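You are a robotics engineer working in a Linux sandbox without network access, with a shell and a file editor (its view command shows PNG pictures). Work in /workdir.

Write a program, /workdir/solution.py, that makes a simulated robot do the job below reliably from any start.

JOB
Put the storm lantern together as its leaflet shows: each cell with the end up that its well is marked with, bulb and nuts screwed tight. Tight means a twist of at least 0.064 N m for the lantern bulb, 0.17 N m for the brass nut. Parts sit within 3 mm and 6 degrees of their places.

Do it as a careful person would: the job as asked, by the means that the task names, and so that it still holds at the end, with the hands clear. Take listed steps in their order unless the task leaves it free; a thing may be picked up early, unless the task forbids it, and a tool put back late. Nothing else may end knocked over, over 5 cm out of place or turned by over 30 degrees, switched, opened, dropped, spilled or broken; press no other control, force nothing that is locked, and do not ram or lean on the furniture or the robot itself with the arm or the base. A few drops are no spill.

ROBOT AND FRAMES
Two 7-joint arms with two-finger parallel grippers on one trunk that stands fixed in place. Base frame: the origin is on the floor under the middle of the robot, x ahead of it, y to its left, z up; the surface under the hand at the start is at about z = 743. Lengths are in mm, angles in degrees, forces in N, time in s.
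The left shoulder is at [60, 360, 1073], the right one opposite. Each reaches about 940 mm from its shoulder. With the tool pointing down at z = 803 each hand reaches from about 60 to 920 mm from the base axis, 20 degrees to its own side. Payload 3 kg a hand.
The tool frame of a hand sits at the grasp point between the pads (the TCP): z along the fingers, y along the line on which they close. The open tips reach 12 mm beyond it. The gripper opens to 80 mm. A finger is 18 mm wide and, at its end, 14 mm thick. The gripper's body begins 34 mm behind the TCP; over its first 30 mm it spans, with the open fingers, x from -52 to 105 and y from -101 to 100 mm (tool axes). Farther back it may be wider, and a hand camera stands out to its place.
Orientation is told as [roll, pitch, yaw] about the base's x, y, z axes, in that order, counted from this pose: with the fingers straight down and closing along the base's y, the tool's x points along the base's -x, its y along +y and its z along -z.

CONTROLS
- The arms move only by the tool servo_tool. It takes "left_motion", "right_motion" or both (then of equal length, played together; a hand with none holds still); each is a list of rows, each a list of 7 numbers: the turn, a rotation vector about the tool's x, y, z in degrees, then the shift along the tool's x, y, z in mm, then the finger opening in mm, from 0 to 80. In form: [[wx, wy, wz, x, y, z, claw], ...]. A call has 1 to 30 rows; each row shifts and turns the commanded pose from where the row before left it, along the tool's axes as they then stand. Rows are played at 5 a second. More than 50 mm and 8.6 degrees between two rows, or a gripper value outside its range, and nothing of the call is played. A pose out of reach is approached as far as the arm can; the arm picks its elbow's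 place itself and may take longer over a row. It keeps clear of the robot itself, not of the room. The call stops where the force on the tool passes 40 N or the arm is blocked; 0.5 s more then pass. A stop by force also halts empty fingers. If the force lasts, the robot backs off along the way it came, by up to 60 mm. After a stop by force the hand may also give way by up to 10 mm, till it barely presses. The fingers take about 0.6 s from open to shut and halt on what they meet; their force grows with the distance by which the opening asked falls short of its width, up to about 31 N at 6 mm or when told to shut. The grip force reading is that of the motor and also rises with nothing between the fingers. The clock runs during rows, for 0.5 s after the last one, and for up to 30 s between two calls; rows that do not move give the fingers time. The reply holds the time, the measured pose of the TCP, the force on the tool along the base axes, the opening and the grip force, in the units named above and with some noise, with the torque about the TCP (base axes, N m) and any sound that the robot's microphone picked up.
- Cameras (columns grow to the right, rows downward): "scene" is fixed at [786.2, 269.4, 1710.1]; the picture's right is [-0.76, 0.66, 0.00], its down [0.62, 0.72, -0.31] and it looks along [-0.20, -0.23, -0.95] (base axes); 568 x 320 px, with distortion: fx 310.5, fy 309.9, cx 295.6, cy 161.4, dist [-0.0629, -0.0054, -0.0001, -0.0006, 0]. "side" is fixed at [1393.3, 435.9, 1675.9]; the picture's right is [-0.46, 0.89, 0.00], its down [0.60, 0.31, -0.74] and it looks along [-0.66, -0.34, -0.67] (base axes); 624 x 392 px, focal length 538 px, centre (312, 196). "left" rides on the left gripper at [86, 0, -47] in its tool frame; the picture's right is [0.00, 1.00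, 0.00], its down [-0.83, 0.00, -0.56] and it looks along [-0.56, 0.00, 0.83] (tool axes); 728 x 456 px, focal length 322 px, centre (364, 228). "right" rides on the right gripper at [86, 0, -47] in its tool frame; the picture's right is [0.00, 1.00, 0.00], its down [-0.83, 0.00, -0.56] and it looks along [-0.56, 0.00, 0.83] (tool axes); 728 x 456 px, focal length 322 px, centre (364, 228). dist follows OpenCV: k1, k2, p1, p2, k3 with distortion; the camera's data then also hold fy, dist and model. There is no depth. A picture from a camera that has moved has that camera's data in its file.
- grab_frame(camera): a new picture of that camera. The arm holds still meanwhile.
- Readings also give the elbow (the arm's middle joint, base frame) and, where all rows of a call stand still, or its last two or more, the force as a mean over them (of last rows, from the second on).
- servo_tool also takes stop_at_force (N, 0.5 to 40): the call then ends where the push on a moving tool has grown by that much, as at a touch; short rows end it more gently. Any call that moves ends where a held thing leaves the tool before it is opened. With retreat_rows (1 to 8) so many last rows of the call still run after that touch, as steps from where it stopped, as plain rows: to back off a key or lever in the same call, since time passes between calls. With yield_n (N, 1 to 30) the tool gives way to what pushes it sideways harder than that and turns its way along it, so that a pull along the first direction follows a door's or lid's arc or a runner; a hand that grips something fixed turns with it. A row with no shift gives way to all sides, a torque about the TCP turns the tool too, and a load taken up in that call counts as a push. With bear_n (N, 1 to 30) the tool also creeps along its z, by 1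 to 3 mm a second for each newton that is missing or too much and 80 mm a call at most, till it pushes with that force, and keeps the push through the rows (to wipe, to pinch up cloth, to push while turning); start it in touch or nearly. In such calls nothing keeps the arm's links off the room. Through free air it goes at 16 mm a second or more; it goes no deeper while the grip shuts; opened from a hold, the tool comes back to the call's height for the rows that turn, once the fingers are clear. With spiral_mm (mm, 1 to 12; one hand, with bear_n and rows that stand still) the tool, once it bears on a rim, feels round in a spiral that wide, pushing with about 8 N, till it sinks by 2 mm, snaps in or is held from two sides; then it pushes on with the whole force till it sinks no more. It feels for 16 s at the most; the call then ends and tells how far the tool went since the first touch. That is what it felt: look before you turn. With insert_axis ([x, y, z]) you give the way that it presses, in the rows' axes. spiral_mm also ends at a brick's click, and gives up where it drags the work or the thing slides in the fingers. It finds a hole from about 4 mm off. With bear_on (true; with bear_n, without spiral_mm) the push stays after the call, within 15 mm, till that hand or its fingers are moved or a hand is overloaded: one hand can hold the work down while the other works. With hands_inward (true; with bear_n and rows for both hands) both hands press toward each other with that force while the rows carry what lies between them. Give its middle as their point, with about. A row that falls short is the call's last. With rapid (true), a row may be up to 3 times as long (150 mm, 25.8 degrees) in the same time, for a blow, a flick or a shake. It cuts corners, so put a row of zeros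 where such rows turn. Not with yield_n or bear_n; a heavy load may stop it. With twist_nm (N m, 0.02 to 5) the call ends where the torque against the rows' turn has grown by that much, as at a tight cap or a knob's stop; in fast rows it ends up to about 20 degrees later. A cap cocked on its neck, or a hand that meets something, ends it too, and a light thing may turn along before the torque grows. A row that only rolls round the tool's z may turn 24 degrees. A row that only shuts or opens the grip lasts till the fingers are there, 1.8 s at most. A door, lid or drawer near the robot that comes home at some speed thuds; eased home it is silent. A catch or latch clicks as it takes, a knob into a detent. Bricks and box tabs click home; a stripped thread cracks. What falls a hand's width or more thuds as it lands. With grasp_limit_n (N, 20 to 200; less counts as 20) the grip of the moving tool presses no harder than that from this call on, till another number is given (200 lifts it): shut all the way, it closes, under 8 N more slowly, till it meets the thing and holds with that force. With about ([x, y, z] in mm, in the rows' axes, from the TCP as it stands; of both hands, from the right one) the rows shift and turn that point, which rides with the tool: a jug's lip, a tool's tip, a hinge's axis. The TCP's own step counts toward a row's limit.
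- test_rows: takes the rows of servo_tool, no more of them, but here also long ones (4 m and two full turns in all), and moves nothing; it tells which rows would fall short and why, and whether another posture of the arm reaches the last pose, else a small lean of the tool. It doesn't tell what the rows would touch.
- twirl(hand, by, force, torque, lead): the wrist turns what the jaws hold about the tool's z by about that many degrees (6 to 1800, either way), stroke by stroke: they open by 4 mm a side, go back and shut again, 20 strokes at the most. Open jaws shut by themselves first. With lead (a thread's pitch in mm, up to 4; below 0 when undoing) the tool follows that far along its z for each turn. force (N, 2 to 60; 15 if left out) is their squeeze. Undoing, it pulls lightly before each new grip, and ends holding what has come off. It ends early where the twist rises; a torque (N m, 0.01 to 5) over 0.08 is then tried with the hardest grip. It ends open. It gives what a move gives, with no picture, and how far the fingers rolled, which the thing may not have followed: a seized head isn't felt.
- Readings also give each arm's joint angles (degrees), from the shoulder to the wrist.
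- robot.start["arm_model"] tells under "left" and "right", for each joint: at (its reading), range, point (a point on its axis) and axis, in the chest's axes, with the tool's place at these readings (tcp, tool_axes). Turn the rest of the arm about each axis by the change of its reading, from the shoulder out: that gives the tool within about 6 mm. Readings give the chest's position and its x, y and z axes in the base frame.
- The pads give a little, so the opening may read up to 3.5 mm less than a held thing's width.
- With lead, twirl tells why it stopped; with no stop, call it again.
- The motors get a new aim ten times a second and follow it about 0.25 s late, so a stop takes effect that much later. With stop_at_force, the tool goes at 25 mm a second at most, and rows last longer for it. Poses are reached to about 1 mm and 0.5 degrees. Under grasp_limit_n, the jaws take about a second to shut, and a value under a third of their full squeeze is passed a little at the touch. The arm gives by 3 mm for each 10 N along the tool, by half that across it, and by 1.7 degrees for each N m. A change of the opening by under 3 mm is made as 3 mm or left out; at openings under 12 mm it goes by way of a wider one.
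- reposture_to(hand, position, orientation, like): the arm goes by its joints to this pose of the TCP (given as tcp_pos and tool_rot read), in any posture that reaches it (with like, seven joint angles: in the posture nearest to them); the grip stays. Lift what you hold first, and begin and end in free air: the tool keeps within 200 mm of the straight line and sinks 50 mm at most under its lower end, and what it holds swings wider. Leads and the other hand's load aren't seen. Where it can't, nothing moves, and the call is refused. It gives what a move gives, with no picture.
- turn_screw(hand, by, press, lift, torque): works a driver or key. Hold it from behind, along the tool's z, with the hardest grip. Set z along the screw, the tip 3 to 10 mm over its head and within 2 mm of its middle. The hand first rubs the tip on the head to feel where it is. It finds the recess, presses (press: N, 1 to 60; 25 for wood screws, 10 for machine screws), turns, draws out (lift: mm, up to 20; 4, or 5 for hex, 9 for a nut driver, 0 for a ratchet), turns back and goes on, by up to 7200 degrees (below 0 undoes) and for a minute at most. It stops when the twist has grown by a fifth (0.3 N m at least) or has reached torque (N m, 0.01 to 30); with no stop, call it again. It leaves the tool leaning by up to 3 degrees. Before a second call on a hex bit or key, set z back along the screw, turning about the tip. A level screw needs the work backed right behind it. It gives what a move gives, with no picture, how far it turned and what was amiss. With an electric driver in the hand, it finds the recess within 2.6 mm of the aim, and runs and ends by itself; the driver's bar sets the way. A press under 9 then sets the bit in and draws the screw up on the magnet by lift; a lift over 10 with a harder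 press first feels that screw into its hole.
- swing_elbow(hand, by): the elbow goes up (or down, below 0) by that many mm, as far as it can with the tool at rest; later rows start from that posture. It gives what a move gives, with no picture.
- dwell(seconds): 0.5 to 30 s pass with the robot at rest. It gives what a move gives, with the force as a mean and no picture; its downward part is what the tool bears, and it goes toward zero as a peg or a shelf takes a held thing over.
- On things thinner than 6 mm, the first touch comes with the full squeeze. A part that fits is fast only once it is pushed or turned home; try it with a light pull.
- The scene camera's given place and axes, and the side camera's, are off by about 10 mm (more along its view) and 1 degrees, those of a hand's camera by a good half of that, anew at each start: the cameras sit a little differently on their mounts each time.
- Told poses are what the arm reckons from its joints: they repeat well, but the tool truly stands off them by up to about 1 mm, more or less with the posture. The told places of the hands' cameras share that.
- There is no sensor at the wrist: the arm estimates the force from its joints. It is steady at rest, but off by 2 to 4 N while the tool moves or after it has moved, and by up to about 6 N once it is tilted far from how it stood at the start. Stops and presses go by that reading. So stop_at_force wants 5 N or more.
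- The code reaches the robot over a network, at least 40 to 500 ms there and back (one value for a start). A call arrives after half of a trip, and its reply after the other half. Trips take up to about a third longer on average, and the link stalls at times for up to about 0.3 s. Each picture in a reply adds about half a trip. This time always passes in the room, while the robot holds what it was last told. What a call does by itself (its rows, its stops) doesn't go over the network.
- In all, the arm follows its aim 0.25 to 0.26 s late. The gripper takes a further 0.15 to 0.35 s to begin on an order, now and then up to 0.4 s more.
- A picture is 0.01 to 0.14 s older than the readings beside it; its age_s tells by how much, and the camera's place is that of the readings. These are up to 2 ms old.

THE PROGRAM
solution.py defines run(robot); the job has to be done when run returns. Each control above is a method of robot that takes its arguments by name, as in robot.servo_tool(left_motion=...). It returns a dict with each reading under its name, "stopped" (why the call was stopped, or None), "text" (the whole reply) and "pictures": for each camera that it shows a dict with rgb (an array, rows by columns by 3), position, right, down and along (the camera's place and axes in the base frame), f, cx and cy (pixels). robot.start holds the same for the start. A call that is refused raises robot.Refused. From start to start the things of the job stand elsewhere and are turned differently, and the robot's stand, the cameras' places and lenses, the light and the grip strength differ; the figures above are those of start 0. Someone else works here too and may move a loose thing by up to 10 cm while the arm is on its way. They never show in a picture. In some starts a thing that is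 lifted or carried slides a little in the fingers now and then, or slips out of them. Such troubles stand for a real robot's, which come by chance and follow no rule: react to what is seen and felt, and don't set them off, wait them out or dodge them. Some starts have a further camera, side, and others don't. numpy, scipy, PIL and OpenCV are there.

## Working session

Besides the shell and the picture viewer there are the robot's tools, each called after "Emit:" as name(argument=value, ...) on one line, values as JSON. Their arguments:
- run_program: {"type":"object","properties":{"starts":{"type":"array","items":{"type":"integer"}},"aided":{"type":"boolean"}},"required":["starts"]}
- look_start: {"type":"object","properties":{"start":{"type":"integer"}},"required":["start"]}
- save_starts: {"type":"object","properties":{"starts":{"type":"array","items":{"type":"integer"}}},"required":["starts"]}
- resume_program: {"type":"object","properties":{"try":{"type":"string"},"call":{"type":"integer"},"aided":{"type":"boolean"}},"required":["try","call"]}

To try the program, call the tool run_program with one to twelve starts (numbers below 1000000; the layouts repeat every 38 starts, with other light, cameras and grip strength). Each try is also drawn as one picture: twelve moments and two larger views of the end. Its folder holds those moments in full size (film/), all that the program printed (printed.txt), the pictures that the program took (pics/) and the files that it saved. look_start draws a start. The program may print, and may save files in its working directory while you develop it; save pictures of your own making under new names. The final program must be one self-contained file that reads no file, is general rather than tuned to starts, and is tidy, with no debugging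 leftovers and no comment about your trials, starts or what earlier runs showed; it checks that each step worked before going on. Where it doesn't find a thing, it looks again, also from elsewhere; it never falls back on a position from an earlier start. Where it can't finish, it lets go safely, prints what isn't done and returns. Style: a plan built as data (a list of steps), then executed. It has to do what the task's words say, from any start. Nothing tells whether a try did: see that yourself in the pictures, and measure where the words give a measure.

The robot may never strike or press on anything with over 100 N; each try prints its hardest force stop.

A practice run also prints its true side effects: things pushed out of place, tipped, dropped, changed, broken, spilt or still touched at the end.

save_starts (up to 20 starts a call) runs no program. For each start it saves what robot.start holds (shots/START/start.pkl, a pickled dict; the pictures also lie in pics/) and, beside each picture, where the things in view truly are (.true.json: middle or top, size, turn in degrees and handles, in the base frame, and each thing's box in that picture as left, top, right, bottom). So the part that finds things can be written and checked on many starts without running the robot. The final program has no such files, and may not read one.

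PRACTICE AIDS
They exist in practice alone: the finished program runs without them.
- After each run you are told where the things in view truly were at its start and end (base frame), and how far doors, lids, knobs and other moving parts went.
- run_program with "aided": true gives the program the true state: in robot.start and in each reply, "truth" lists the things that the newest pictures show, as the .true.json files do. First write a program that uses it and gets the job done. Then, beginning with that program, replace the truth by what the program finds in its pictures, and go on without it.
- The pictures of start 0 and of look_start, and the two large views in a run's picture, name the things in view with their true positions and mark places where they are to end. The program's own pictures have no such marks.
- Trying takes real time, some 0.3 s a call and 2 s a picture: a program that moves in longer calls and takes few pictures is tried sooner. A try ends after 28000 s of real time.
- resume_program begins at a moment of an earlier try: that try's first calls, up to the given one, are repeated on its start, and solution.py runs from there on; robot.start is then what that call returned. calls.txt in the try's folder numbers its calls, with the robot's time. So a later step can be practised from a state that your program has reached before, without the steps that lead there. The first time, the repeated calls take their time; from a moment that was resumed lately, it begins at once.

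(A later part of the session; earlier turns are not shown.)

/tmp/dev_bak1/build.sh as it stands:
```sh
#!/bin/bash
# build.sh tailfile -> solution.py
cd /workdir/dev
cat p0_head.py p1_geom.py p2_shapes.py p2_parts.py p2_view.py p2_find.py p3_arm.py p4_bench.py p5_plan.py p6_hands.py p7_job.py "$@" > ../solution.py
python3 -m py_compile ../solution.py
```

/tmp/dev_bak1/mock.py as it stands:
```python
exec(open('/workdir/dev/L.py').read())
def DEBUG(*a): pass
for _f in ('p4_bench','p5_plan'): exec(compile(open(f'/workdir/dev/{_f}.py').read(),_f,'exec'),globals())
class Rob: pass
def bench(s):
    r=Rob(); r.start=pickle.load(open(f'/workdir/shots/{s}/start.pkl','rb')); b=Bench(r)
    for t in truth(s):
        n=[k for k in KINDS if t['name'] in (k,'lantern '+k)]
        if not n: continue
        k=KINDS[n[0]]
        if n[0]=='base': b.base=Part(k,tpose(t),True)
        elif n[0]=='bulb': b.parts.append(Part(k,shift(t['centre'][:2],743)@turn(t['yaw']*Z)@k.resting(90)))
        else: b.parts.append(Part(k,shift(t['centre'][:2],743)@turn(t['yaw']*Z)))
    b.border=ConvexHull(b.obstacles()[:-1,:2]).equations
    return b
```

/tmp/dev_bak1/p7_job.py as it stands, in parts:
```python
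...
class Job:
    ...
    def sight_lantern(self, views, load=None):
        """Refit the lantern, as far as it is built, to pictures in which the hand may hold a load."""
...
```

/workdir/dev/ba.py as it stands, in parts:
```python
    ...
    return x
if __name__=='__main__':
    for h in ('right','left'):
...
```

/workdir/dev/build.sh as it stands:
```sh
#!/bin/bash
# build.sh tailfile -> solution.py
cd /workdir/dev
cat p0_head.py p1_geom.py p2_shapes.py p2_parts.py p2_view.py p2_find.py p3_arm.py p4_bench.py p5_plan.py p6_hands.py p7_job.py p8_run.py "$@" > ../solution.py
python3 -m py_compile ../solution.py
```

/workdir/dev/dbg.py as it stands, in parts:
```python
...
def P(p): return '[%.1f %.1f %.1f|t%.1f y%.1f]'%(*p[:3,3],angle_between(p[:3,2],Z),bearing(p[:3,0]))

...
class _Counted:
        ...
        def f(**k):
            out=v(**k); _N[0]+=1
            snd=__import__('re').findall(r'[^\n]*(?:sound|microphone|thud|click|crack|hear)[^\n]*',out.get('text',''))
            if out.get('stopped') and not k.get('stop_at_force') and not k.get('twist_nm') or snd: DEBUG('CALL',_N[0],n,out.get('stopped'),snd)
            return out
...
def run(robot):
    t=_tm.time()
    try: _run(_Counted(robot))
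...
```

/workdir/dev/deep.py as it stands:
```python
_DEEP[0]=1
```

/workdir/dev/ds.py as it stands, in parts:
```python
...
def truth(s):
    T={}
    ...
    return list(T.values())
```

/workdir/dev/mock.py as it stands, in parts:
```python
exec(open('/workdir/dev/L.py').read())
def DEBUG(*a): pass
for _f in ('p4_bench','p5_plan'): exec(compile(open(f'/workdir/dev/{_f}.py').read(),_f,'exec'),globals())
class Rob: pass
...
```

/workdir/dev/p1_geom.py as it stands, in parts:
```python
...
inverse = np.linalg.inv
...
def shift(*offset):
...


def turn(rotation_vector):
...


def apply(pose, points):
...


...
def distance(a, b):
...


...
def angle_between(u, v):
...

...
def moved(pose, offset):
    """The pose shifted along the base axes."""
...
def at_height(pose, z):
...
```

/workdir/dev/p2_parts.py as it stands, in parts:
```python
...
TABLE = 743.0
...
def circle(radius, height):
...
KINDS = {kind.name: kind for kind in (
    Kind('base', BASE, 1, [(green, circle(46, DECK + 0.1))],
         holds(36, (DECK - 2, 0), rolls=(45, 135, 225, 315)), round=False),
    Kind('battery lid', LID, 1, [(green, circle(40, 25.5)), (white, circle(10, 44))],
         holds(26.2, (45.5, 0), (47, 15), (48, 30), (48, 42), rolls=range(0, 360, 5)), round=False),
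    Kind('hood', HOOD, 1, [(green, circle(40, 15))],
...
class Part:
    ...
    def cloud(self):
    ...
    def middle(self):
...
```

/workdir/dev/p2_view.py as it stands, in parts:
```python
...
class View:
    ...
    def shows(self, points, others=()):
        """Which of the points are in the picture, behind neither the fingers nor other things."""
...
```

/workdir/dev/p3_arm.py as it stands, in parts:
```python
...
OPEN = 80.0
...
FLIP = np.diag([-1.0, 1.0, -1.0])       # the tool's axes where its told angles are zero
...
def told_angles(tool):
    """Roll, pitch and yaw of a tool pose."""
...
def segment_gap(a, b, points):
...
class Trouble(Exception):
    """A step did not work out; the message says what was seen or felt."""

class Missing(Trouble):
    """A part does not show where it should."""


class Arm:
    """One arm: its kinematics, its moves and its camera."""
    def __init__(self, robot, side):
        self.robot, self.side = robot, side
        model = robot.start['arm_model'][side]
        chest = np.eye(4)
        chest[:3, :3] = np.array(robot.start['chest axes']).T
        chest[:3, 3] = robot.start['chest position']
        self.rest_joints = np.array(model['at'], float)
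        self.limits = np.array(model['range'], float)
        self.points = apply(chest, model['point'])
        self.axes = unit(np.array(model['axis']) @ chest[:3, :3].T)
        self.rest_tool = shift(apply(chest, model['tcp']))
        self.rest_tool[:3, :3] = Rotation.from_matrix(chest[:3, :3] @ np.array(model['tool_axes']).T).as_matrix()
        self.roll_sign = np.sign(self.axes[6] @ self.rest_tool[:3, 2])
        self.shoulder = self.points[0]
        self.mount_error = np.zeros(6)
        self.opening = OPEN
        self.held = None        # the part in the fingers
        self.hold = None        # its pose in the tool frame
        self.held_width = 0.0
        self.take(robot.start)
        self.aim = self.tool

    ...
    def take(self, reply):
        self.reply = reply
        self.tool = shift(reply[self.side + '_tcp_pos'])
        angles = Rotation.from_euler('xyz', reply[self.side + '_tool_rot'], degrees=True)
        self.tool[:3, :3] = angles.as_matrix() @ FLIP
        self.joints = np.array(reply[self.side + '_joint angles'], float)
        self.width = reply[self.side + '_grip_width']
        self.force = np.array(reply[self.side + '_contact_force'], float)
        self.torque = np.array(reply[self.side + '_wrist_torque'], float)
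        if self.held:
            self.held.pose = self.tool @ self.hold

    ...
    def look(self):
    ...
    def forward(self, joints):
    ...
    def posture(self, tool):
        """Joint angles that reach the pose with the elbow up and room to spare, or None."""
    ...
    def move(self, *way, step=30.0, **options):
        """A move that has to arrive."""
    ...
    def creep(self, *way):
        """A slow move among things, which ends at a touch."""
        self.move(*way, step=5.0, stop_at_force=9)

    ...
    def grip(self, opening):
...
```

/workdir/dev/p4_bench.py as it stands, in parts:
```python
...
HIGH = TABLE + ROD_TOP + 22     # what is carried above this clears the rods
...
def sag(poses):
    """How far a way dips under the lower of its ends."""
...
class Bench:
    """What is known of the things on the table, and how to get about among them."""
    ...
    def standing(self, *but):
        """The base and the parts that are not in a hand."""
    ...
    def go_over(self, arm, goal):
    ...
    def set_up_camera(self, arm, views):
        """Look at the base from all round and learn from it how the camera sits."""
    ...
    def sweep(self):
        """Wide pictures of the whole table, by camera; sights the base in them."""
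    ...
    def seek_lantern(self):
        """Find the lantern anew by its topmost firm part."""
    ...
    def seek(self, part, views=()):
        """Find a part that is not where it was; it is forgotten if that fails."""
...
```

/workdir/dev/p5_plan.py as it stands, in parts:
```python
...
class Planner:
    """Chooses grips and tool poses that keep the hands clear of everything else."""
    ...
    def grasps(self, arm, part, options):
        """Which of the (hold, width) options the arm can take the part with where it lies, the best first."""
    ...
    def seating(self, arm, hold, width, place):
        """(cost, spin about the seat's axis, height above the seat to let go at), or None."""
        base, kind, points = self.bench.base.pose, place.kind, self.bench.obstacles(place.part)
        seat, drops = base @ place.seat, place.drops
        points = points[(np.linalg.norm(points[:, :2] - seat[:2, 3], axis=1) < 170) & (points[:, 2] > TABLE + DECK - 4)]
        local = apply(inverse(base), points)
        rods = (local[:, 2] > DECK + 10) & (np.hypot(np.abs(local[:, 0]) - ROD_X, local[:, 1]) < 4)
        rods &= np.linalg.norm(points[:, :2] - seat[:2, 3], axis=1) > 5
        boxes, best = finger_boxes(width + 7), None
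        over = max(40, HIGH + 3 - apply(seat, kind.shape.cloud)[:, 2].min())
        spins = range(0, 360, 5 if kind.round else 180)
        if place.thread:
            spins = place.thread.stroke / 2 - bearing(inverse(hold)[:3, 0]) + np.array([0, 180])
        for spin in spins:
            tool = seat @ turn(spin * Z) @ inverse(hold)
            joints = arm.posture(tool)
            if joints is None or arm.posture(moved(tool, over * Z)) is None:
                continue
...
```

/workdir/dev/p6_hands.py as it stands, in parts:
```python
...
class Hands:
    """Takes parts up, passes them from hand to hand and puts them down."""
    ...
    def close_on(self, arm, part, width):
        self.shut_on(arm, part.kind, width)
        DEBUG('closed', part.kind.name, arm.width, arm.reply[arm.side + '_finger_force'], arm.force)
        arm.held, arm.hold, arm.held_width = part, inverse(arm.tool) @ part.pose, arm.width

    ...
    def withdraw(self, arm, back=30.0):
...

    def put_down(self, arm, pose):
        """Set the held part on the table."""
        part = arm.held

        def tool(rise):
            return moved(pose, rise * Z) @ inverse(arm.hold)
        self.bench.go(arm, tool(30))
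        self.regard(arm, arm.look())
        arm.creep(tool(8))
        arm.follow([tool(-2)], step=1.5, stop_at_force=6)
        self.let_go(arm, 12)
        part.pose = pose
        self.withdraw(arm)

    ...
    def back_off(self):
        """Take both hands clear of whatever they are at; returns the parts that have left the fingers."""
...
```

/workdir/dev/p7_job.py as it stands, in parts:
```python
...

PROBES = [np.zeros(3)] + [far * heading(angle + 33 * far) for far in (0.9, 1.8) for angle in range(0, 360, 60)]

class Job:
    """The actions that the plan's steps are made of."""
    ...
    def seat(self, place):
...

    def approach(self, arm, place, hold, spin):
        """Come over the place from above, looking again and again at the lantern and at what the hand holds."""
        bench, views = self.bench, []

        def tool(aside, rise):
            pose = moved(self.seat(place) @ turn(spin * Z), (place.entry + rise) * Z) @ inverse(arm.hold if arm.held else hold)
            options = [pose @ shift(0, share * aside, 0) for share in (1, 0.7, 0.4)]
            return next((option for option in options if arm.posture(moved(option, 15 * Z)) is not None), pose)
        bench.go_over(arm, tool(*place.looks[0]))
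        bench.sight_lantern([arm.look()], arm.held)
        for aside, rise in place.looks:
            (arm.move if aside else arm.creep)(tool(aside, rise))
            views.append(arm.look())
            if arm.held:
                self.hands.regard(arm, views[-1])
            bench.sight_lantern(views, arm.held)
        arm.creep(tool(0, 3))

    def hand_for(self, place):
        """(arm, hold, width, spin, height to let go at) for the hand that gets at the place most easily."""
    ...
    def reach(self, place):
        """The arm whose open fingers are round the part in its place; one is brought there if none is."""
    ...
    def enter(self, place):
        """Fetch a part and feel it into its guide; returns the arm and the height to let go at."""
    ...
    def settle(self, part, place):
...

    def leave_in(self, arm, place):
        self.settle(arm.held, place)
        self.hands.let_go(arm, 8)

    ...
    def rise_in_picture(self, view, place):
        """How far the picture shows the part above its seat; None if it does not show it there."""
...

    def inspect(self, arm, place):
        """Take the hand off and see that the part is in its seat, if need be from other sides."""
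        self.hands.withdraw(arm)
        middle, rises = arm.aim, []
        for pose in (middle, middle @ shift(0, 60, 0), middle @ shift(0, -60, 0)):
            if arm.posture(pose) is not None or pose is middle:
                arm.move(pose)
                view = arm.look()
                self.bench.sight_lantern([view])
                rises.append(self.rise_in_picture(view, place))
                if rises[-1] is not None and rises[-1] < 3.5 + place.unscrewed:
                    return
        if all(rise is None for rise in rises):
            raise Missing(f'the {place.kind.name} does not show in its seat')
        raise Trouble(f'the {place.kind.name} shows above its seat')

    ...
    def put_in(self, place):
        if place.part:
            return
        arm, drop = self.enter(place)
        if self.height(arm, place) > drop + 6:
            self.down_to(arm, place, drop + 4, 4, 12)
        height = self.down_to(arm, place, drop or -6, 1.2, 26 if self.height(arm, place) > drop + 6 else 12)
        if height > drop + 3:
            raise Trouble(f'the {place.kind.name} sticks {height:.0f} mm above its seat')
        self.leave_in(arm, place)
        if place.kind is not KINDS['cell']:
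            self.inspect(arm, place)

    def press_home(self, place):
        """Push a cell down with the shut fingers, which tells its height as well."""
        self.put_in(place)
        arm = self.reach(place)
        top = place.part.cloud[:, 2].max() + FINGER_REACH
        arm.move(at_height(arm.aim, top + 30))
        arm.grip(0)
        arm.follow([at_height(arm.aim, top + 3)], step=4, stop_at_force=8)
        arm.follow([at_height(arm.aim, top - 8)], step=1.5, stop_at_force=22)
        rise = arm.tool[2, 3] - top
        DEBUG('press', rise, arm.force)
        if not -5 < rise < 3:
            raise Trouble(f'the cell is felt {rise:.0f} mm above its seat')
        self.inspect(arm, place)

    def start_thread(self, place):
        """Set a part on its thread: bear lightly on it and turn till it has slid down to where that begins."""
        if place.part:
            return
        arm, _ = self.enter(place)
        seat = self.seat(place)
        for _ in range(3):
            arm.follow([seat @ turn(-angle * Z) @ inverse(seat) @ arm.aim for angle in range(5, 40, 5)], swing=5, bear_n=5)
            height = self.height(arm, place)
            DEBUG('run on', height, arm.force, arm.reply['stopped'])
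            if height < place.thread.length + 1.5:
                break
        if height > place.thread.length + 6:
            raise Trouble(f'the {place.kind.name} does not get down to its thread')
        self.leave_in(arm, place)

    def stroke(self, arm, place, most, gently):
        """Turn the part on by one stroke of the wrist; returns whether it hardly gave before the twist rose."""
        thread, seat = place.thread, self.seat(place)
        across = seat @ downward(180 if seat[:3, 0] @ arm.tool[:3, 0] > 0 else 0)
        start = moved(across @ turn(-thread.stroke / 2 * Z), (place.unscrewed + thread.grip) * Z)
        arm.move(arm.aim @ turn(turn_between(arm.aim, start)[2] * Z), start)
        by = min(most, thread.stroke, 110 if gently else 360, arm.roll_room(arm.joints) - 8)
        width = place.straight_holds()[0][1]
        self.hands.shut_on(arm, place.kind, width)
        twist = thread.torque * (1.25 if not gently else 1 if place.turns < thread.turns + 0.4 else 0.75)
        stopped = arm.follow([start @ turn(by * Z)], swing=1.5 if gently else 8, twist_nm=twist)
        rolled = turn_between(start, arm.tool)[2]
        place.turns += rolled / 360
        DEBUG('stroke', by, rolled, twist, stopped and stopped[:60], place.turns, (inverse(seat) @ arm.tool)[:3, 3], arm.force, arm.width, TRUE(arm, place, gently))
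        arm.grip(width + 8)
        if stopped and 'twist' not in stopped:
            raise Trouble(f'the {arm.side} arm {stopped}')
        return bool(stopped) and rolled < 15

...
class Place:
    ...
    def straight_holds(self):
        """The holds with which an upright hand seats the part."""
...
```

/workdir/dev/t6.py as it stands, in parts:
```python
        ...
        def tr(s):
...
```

```bash
cd /workdir/dev; python3 - <<'E'
s=open('p3_arm.py').read()
s=s.replace('''class Missing(Trouble):
    """A part does not show where it should."""


''','')
open('p3_arm.py','w').write(s)
s=open('p7_job.py').read()
a=s.index('    def inspect(self'); b=s.index('        arm, drop = self.enter(place)\n        if self.height')
s=s[:a]+'''    def rise_seen(self, arm, place):
        """Take the hand off and see, if need be from three sides, how far the part stands above where it should."""
        self.hands.withdraw(arm)
        sides = [arm.aim @ shift(0, aside, 0) for aside in (60, -60)]
        rises = []
        for pose in [arm.aim] + [pose for pose in sides if arm.posture(pose) is not None]:
            arm.move(pose)
            view = arm.look()
            self.bench.sight_lantern([view])
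            rise = self.rise_in_picture(view, place)
            rises += [] if rise is None else [rise - place.unscrewed]
            if rises and rises[-1] < SEATED:
                break
        return min(rises, default=None)

    def inspect(self, arm, place):
        rise = self.rise_seen(arm, place)
        if rise is None:
            raise Trouble(f'the {place.kind.name} does not show in its seat')
        if rise > SEATED:
            raise Trouble(f'the {place.kind.name} shows {rise:.0f} mm above its seat')

    def look_in(self, place):
        """Bring a free hand over the place, and see how far a part stands above its seat; None if none shows."""
        arm, hold, _, spin, _ = self.hand_for(place)
        arm.grip(OPEN)
        self.bench.go_over(arm, self.seat(place) @ turn(spin * Z) @ inverse(hold))
        return self.rise_seen(arm, place)

    def recover(self, place=None):
        """Get clear after trouble, and find out where the lantern and any part that has got away are now."""
        bench = self.bench
        lost = self.hands.back_off()
        if bench.lantern_lost:
            bench.seek_lantern()
        if place and place.part and self.look_in(place) is None:
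            lost.append(self.release(place))
        for part in lost:
            over_seat = place and part.kind is place.kind and np.hypot(*(part.pose - self.seat(place))[:2, 3]) < 8
            if over_seat and self.look_in(place) is not None:
                self.settle(part, place)
            else:
                bench.seek(part)

    def take_out(self, place):
        """Lift a part that has not gone home, so as to put it in anew."""
        arm = self.reach(place)
        self.hands.close_on(arm, place.part, place.straight_holds()[0][1])
        self.release(place)
        arm.creep(moved(arm.aim, (place.entry + 10) * Z))

    # -- actions

    def put_in(self, place):
        if place.part:
            if place.kind is KINDS['cell'] or (self.look_in(place) or 0) < SEATED:
                return
            self.take_out(place)
'''+s[b:]
s=s.replace('''    def leave_in(self''','''    def release(self, place):
        part = place.part
        place.part, place.turns, part.placed = None, 0.0, False
        return part

    def leave_in(self''')
s=s.replace('''PROBES =''','''SEATED = 3.5        # most that a picture shows a seated part above its seat
PROBES =''')
s=s.replace("step=1.5, stop_at_force=22)","step=1.5, stop_at_force=28)")
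open('p7_job.py','w').write(s)
E
cat > dry.py <<'E'
# dry run of the whole program on true layouts: perfect robot, perfect vision, collision bookkeeping
import sys; sys.path.insert(0,'/workdir'); sys.path.insert(0,'/workdir/dev')
exec(open('/workdir/dev/mock.py').read())
for _f in ('p6_hands','p7_job','p8_run'): exec(compile(open(f'/workdir/dev/{_f}.py').read(),_f,'exec'),globals())
import traceback
VERB=[0]
def DEBUG(*a):
    if VERB[0] or a[0] in('TROUBLE','short'): print('  ',*[np.round(x,2) if isinstance(x,(float,np.ndarray,np.floating)) else x for x in a])
    if a[0]=='meeting': LOG.append(a[1].split('|')[0][1:].replace('.0','')+' '+a[1].split('|')[1].split()[0]+a[2].split('|')[1].split()[0])
    if a[0]=='route' and a[-1]: LOG.append('lay '+a[1])
def MARK(p): return ''
def TRUE(*a): return ''
def TRACE(): return ' < '.join('%s:%d'%(f.name,f.lineno) for f in traceback.extract_tb(sys.exc_info()[2])[::-1])
class Robot:
    class Refused(Exception): pass
    def __init__(s,start): s.start=start; s.t=0; s.n=0; s.worst=(99,''); s.hop=0
    def bind(s,b):
        s.b=b; s.pose={a.side:a.tool.copy() for a in b.arms}; s.q={a.side:a.joints.copy() for a in b.arms}; s.w={a.side:80. for a in b.arms}
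    def reply(s,stopped=None):
        r={'t':s.t,'stopped':stopped,'text':'chest axes'}; s.n+=1; s.t+=0.8
        for k in s.pose:
            r.update({k+'_tcp_pos':s.pose[k][:3,3].copy(),k+'_tool_rot':told_angles(s.pose[k]),k+'_joint angles':s.q[k],k+'_grip_width':s.w[k],k+'_contact_force':[0,0,0],k+'_wrist_torque':[0,0,0],k+'_finger_force':0})
        return r
    def dwell(s,seconds): return s.reply()
    def reposture_to(s,hand,position,orientation,like):
        a=[a for a in s.b.arms if a.side==hand][0]; q0=s.q[hand]; tr=[a.forward(q)[0] for q in np.linspace(q0,like,15)]
        off=max(segment_gap(tr[0][:3,3],tr[-1][:3,3]+1e-3,t[None,:3,3]) for t in tr)
        if off>190 or sag(tr)>47: raise s.Refused('off %.0f sag %.0f'%(off,sag(tr)))
        s.t+=max(np.abs(np.array(like)-q0).max()/42,distance(tr[0],tr[-1])/260)
        p=shift(position); p[:3,:3]=Rotation.from_euler('xyz',orientation,degrees=True).as_matrix()@FLIP; s.pose[hand]=p; s.q[hand]=np.array(like)
        return s.reply()
    def servo_tool(s,**k):
        side='left' if 'left_motion' in k else 'right'; a=[a for a in s.b.arms if a.side==side][0]; p=s.pose[side]; stopped=None; rows=k[side+'_motion']
        fr=sys._getframe(); names={}
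        while fr: names[fr.f_code.co_name]=fr.f_locals; fr=fr.f_back
        for i,r in enumerate(rows):
            pure=not any(r[:2]) and not any(r[3:6])
            assert np.linalg.norm(r[3:6])<=50 and np.linalg.norm(r[:3])<=(24 if pure else 8.6),r
            n=p@shift(r[3:6])@turn(r[:3]); s.t+=max(.2,np.linalg.norm(r[3:6])/25 if 'stop_at_force' in k else 0)
            if 'press_home' in names and 'stop_at_force' in k and 'top' in names['press_home'] and n[2,3]<names['press_home']['top']: stopped='force'; break
            if 'twist_nm' in k:
                pl=names['stroke']['place']
                if pl.turns+i*r[2]/360>pl.thread.turns-.2: stopped='twist'; break
            p=n
            if r[6]>0: s.w[side]=r[6]
            elif 'shut_on' in names: s.w[side]=names['shut_on']['width']
        if 'bear_n' in k: pl=names['start_thread']['place']; p=moved(p,(pl.thread.length-(p@a.hold)[2,3]+names['start_thread']['seat'][2,3])*Z)
        q=a.posture(p)
        if q is None: LOG.append('UNREACH '+' '.join(n for n in names if n in('approach','pick','stroke','pass_on','put_down','withdraw','rise','press_home','start_thread','enter')))
        else: s.q[side]=q
        s.pose[side]=p
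        return s.reply(stopped)
class NV:
    def __init__(s,a): s.arm=a; s.tool=a.tool
Arm.look=lambda s:NV(s)
Bench.sight_lantern=lambda s,v,l=None:None
Bench.confirm=lambda s,p,v:True
Hands.regard=lambda s,a,v:None
Job.rise_in_picture=lambda s,v,p:0.0
def fit(*a,**k): return np.eye(4),1.0
def calibrate(arm,base,views): LOG.append('cal%d'%(len(views)-5)); return base,1.0
def sight_base(*a): return TB[0].pose
_B0=Bench; TB=[None]
def dry(s,edit=None):
    global Bench,LOG
    LOG=[]; Bench=_B0; b=bench(s); r=Robot(b.robot.start); b.robot=r
    if edit: edit(b)
    for a in b.arms: a.robot=r
    r.bind(b); TB[0]=b.base; parts,border=b.parts,b.border
    def survey():
        b.base=None; b.parts=[]; b.border=None; w=b.sweep()
        for a in b.arms[::-1]: b.set_up_camera(a,w[a])
        b.parts=parts; b.border=border; b.marks=[1,-1,1,-1] if s%2 else [-1,1,-1,1]
    b.survey=survey; Bench=lambda r:b
    t=time.time(); print('start',s,end=' '); run(r); print('    t %.0f calls %d cpu %.0f'%(r.t,r.n,time.time()-t),LOG); Bench=_B0
    return b
if __name__=='__main__':
    for s in sys.argv[1:]:
        if s=='v': VERB[0]=1
        else: dry(int(s))
E
ls /workdir/shots | tr '\n' ' '; timeout 500 python3 dry.py 0 1 2
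```

```text
0 1 10 11 12 13 14 15 16 17 18 19 2 20 21 22 23 24 25 26 27 28 29 3 30 31 32 33 34 35 36 37 4 5 6 7 8 9 start 0 The lantern is put together.
    t 1087 calls 551 cpu 23 ['cal5', 'cal5', '420 40 938 t90.0t90.0', '420 -20 903 t90.0t90.0', '429.7 10.8 820.8 t139.9t118.0']
start 1 The lantern is put together.
    t 1068 calls 553 cpu 26 ['cal5', 'cal5', '645 40 973 t90.0t90.0', '690 35.6 961.6 t89.1t104.0', '654.7 9.2 820.8 t152.0t118.0']
start 2 The lantern is put together.
    t 1118 calls 563 cpu 28 ['cal5', 'cal5', '645 75.6 996.6 t89.1t104.0', '690 33.7 892.1 t106.0t104.0', 'lay bulb', '690 48.7 814.8 t120.0t135.0']
```

```bash
cd /workdir/dev; export OMP_NUM_THREADS=1 OPENBLAS_NUM_THREADS=1; (timeout 570 python3 dry.py $(seq 3 20) > /tmp/d1.txt 2>&1 &  timeout 570 python3 dry.py $(seq 21 37) > /tmp/d2.txt 2>&1; wait); cat /tmp/d1.txt /tmp/d2.txt | cut -c1-260
```

```text
start 3 The lantern is put together.
    t 1099 calls 554 cpu 25 ['cal5', 'cal5', '690 -3 938 t97.4t90.0', '690 -55.6 891.6 t89.1t104.0', '564.7 9.2 820.8 t152.0t118.0']
start 4 The lantern is put together.
    t 1073 calls 549 cpu 19 ['cal5', 'cal5', '510 29.7 881.9 t92.0t118.0', '555 72.7 927.4 t112.5t104.0', '519.7 50.8 820.8 t152.0t118.0']
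start 5 The lantern is put together.
    t 1129 calls 563 cpu 27 ['cal5', 'cal5', '510 23 973 t103.0t90.0', '465 77 973 t90.0t90.0', 'lay battery lid', '420 51.3 849.8 t120.0t135.0']
start 6 The lantern is put together.
    t 1078 calls 543 cpu 24 ['cal5', 'cal5', '465 -15.6 926.6 t89.1t104.0', '465 -4.4 891.6 t89.1t104.0', '474.7 50.8 820.8 t139.9t118.0']
start 7 The lantern is put together.
    t 1114 calls 557 cpu 28 ['cal5', 'cal5', '510 115.6 996.6 t89.1t104.0', '510 73.7 892.1 t106.0t104.0', 'lay battery lid', '519.6 91.1 856 t128.1t118.0']
start 8 The lantern is put together.
    t 1074 calls 546 cpu 23 ['cal5', 'cal5', '465 80 938 t90.0t90.0', '465 80 938 t90.0t90.0', '474.6 8.9 856 t128.1t118.0']
start 9 Trouble as I set the second nut on its rod: no hand can get at the brass nut.
   TROUBLE fetch:131 < enter:72 < start_thread:199 < attempt:9
Trouble as I set the second nut on its rod: no hand can get at the brass nut.
   TROUBLE fetch:131 < enter:72 < start_thread:199 < attempt:9
Trouble as I set the second nut on its rod: no hand can get at the brass nut.
   TROUBLE fetch:131 < enter:72 < start_thread:199 < attempt:9
Trouble as I set the second nut on its rod: no hand can get at the brass nut.
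   TROUBLE fetch:131 < enter:72 < start_thread:199 < attempt:9
Trouble as I set the second nut on its rod: no hand can get at the brass nut.
   TROUBLE fetch:131 < enter:72 < start_thread:199 < attempt:9
Not done: set the second nut on its rod; screw the second nut tight; screw the first nut tight; check that the second nut is still tight.
    t 984 calls 473 cpu 44 ['cal5', 'cal5', '645 -40 1008 t90.0t90.0', '645 -40 1008 t90.0t90.0', 'lay battery lid', 'lay bulb', '645 8.4 814.6 t135.0t135.0', 'lay hood', 'lay brass nut']
start 10 The lantern is put together.
    t 1155 calls 584 cpu 33 ['cal5', 'cal5', '690 40 973 t90.0t90.0', '420 75.6 926.6 t91.0t104.0', 'lay globe', 'lay bulb', '699.6 51.1 856 t128.1t118.0']
start 11 The lantern is put together.
    t 1147 calls 575 cpu 28 ['cal5', 'cal5', '420 -46.3 927.1 t106.0t104.0', 'lay cell', '465 -40 973 t90.0t90.0', 'lay bulb', '555 -31.6 849.6 t135.0t135.0']
start 12 The lantern is put together.
    t 1072 calls 555 cpu 24 ['cal5', 'cal5', '690 40 973 t90.0t90.0', '465 -49.7 916.9 t92.0t118.0', '420 -71.6 814.6 t135.0t135.0']
start 13 The lantern is put together.
    t 1122 calls 565 cpu 26 ['cal5', 'cal5', '465 -4.4 961.6 t91.0t104.0', '465 -55.6 961.6 t89.1t104.0', 'lay bulb', '645 8.4 849.6 t135.0t135.0']
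start 14 The lantern is put together.
    t 1123 calls 572 cpu 21 ['cal5', 'cal5', '420 -4.4 926.6 t89.1t104.0', '420 -6.3 927.1 t102.2t104.0', 'lay bulb', '465 51.6 814.6 t135.0t135.0']
start 15 The lantern is put together.
    t 1058 calls 544 cpu 22 ['cal5', 'cal5', '690 120 973 t90.0t90.0', '690 113.7 927.1 t102.2t104.0', '429.7 90.8 820.8 t152.0t118.0']
start 16 The lantern is put together.
    t 1062 calls 539 cpu 23 ['cal5', 'cal5', '510 24.4 926.6 t89.1t104.0', '465 40 938 t90.0t90.0', '474.7 90.8 855.8 t152.0t118.0']
start 17 Trouble as I set the first nut on its rod: the left arm cannot reach its goal.
   TROUBLE travel:105 < go:125 < go_over:128 < approach:34 < enter:77 < start_thread:199 < attempt:9
Trouble as I set the first nut on its rod: the left arm cannot reach its goal.
   TROUBLE travel:105 < go:125 < go_over:128 < approach:34 < enter:77 < start_thread:199 < attempt:9
Trouble as I set the first nut on its rod: the left arm cannot reach its goal.
   TROUBLE travel:105 < go:125 < go_over:128 < approach:34 < enter:77 < start_thread:199 < attempt:9
Trouble as I set the first nut on its rod: the left arm cannot reach its goal.
   TROUBLE travel:105 < go:125 < go_over:128 < approach:34 < enter:77 < start_thread:199 < attempt:9
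Trouble as I set the first nut on its rod: the left arm cannot reach its goal.
   TROUBLE travel:105 < go:125 < go_over:128 < approach:34 < enter:77 < start_thread:199 < attempt:9
Not done: set the first nut on its rod; run the first nut down; set the second nut on its rod; screw the second nut tight; screw the first nut tight; check that the second nut is still tight.
    t 740 calls 351 cpu 22 ['cal5', 'cal5', '510 35.6 961.6 t89.1t104.0', '600 -13.7 927.1 t106.0t104.0', '609.7 9.2 820.8 t152.0t118.0']
start 18 The lantern is put together.
    t 1085 calls 546 cpu 21 ['cal5', 'cal5', '645 23 938 t97.4t90.0', '645 113.7 892.1 t102.2t104.0', '645 88.4 814.6 t135.0t135.0']
start 19 The lantern is put together.
    t 1068 calls 545 cpu 22 ['cal5', 'cal5', '465 -4.4 961.6 t91.0t104.0', '510 -7.3 927.4 t112.5t104.0', '474.7 50.8 855.8 t152.0t118.0']
start 20 The lantern is put together.
    t 1070 calls 547 cpu 22 ['cal5', 'cal5', '510 80 973 t90.0t90.0', '510 75.6 926.6 t91.0t104.0', '420 11.3 849.8 t120.0t135.0']
```

```bash
cut -c1-230 /tmp/d2.txt | uniq | awk '!/^Trouble as/ || !s[$0]++' | awk '!/TROUBLE/ || !t[$0]++'; pgrep -af dry.py
```

```text
(no output)
```

```bash
cd /workdir/dev; export OMP_NUM_THREADS=1 OPENBLAS_NUM_THREADS=1; (timeout 500 python3 -u dry.py $(seq 21 29) > /tmp/d1.txt 2>&1 &  timeout 500 python3 -u dry.py 30 31 32 33 35 36 37 34 > /tmp/d2.txt 2>&1; wait); cat /tmp/d1.txt /tmp/d2.txt | cut -c1-230 | awk '!s[$0]++'
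```

```text
start 21 The lantern is put together.
    t 1111 calls 563 cpu 26 ['cal5', 'cal5', '465 -95.6 926.6 t91.0t104.0', '465 -4.4 926.6 t91.0t104.0', 'lay bulb', '510 51.6 849.6 t135.0t135.0']
start 22 The lantern is put together.
    t 1091 calls 546 cpu 20 ['cal5', 'cal5', '690 -95.6 926.6 t89.1t104.0', '690 -46.3 892.1 t102.2t104.0', '645 -31.6 814.6 t135.0t135.0']
start 23 The lantern is put together.
    t 1112 calls 554 cpu 24 ['cal5', 'cal5', '510 77 973 t97.4t90.0', '510 72.7 927.4 t112.5t104.0', 'lay battery lid', '564.7 130.8 820.8 t152.0t118.0']
start 24 The lantern is put together.
    t 1109 calls 559 cpu 23 ['cal5', 'cal5', '690 120 938 t90.0t90.0', '690 117 938 t97.4t90.0', 'lay bulb', '655.3 88 856.6 t122.0t118.0']
start 25 The lantern is put together.
    t 1095 calls 555 cpu 20 ['cal5', 'cal5', '690 -44.4 856.6 t89.1t104.0', '690 -53.7 857.1 t106.0t104.0', '700.3 -32 856.6 t122.0t118.0']
start 26 The lantern is put together.
    t 1063 calls 548 cpu 23 ['cal5', 'cal5', '420 20 973 t90.0t90.0', '420 75.6 926.6 t89.1t104.0', '420 88.7 849.8 t120.0t135.0']
start 27 The lantern is put together.
    t 1064 calls 540 cpu 20 ['cal5', 'cal5', '645 75.6 926.6 t89.1t104.0', '510 112.7 927.4 t118.0t104.0', '510 88.4 814.6 t135.0t135.0']
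start 28 The lantern is put together.
    t 1107 calls 562 cpu 21 ['cal5', 'cal5', '510 35.6 961.6 t89.1t104.0', '481.4 -14.8 882.3 t104.0t118.0', 'lay bulb', '519.7 90.8 820.8 t152.0t118.0']
start 29 Trouble as I put in a cell with its minus end up: no hand can get at the cell.
   TROUBLE fetch:131 < enter:72 < put_in:170 < attempt:9
Trouble as I put in a cell with its minus end up: no hand can get at the cell.
start 30 The lantern is put together.
    t 1086 calls 555 cpu 23 ['cal5', 'cal5', '645 80 973 t90.0t90.0', '690 77 938 t103.0t90.0', '519.7 90.8 820.8 t139.9t118.0']
start 31 The lantern is put together.
    t 1068 calls 542 cpu 22 ['cal5', 'cal5', '465 -15.6 961.6 t89.1t104.0', '600 80 973 t90.0t90.0', '474.7 90.8 820.8 t152.0t118.0']
start 32 The lantern is put together.
    t 1094 calls 556 cpu 21 ['cal5', 'cal5', '465 -46.3 927.1 t106.0t104.0', '465 -135.6 926.6 t89.1t104.0', 'lay reflector cone', '519.7 -29.2 820.8 t152.0t118.0']
start 33 The lantern is put together.
    t 1089 calls 550 cpu 22 ['cal5', 'cal5', '690 35.6 961.6 t91.0t104.0', '690 33.7 927.1 t102.2t104.0', '429.7 90.8 855.8 t152.0t118.0']
start 35 The lantern is put together.
    t 1093 calls 558 cpu 25 ['cal5', 'cal5', '465 80 973 t90.0t90.0', '465 24.4 961.6 t91.0t104.0', 'lay battery lid', '474.7 130.8 820.8 t139.9t118.0']
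start 36 The lantern is put together.
    t 1084 calls 552 cpu 21 ['cal5', 'cal5', '465 -4.4 961.6 t89.1t104.0', '465 -6.3 927.1 t106.0t104.0', '474.7 50.8 820.8 t152.0t118.0']
start 37 The lantern is put together.
    t 1096 calls 555 cpu 20 ['cal5', 'cal5', '690 40 938 t90.0t90.0', '481.4 65.2 882.3 t104.0t118.0', '429.7 90.8 820.8 t152.0t118.0']
start 34 Trouble as I put in a cell with its minus end up: no hand can get at the cell.
Not done: put in a cell with its minus end up; press that cell home; put in a cell with its minus end up; press that cell home; put on the battery lid; put on the reflector cone; set the bulb in its socket; screw the bulb tight; p
    t 166 calls 86 cpu 148 ['cal5', 'cal5']
```

```bash
cd /workdir/dev; python3 - <<'E'
s=open('p5_plan.py').read()
s=s.replace("over = max(40, HIGH + 3 - apply(seat, kind.shape.cloud)[:, 2].min())","over = max(place.entry + place.looks[0][1] + 3, HIGH + 3 - apply(seat, kind.shape.cloud)[:, 2].min())")
open('p5_plan.py','w').write(s)
E
cat > /tmp/lay.py <<'E'
exec(open('/workdir/dev/mock.py').read())
ims=[]
for s in map(int,sys.argv[1:]):
    b=bench(s); im=np.full((620,620,3),255,np.uint8)
    def px(p): return (int((350-p[1])*.75),int((1000-p[0])*.75))
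    for a in b.arms:
        for r in (790,): cv2.circle(im,px(a.shoulder),int(r*.75),(200,200,255),1)
    for p in b.standing():
        for q in p.cloud[::3]: cv2.circle(im,px(q),1,(0,int(min(255,(q[2]-743)*2)),0),-1)
        cv2.putText(im,p.kind.name[-4:]+' %d,%d'%tuple(p.middle[:2]),px(p.middle+(-20,20,0)),0,.35,(255,0,0))
    for t in truth(s):
        if not any(t['name'] in (k,'lantern '+k) for k in KINDS): cv2.putText(im,t['name']+' %d,%d'%tuple(t['centre'][:2]),px(t['centre']),0,.35,(0,0,255))
    cv2.putText(im,str(s),(10,20),0,.6,(0,0,0)); ims.append(im)
cv2.imwrite('/tmp/a.png',np.hstack(ims))
E
python3 /tmp/lay.py 9 29 34
```

```text
(no output)
```

View /tmp/a.png

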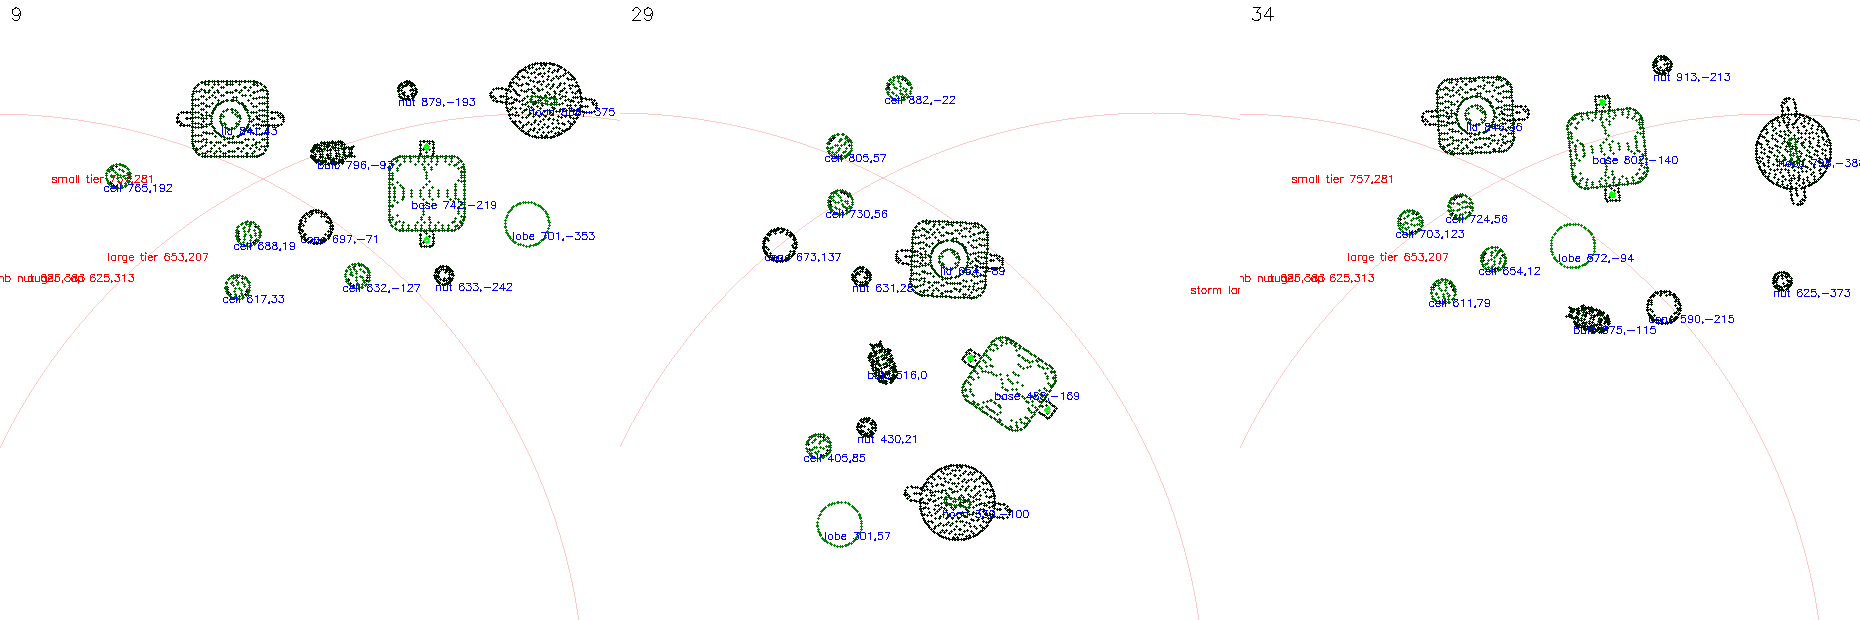

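```bash
cd /workdir/dev; ./build.sh dbg.py deep.py; cat > /tmp/r2.py <<'E'
exec(open('/workdir/dev/mock.py').read())
b=bench(29); pl=Planner(b)
p=[p for p in b.parts if p.middle[0]>870][0]
b.parts=[q for q in b.parts if q is p or q.kind.name!='cell']
for a in b.arms:
    G=pl.grasps(a,p,p.kind.holds); print(a.side,len(G))
    for g in G[:6]: print(round(g.cost,1),g.width,P(p.pose@inverse(g.hold)))
    for h,w in p.kind.holds:
        t=p.pose@inverse(h)
        if a.posture(t) is not None and angle_between(t[:3,2],-Z)<58: print('  ok',P(t),a.posture(at_height(t,TABLE+240)) is not None)
E
python3 /tmp/r2.py | head -50
```

```text
left 0
right 0
  ok [882.0 -22.0 792.0|t138.0 y10.0] True
  ok [882.0 -22.0 792.0|t138.0 y25.0] True
  ok [882.0 -22.0 792.0|t138.0 y175.0] True
  ok [882.0 -22.0 792.0|t138.0 y-170.0] True
  ok [882.0 -22.0 792.0|t138.0 y-155.0] True
  ok [882.0 -22.0 792.0|t138.0 y-140.0] True
  ok [882.0 -22.0 792.0|t138.0 y-5.0] True
  ok [882.0 -22.0 790.0|t125.0 y10.0] True
  ok [882.0 -22.0 790.0|t125.0 y40.0] True
  ok [882.0 -22.0 790.0|t125.0 y55.0] True
  ok [882.0 -22.0 790.0|t125.0 y175.0] True
  ok [882.0 -22.0 790.0|t125.0 y-170.0] True
  ok [882.0 -22.0 790.0|t125.0 y-140.0] True
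  ok [882.0 -22.0 790.0|t125.0 y-125.0] True
  ok [882.0 -22.0 790.0|t125.0 y-5.0] True
```

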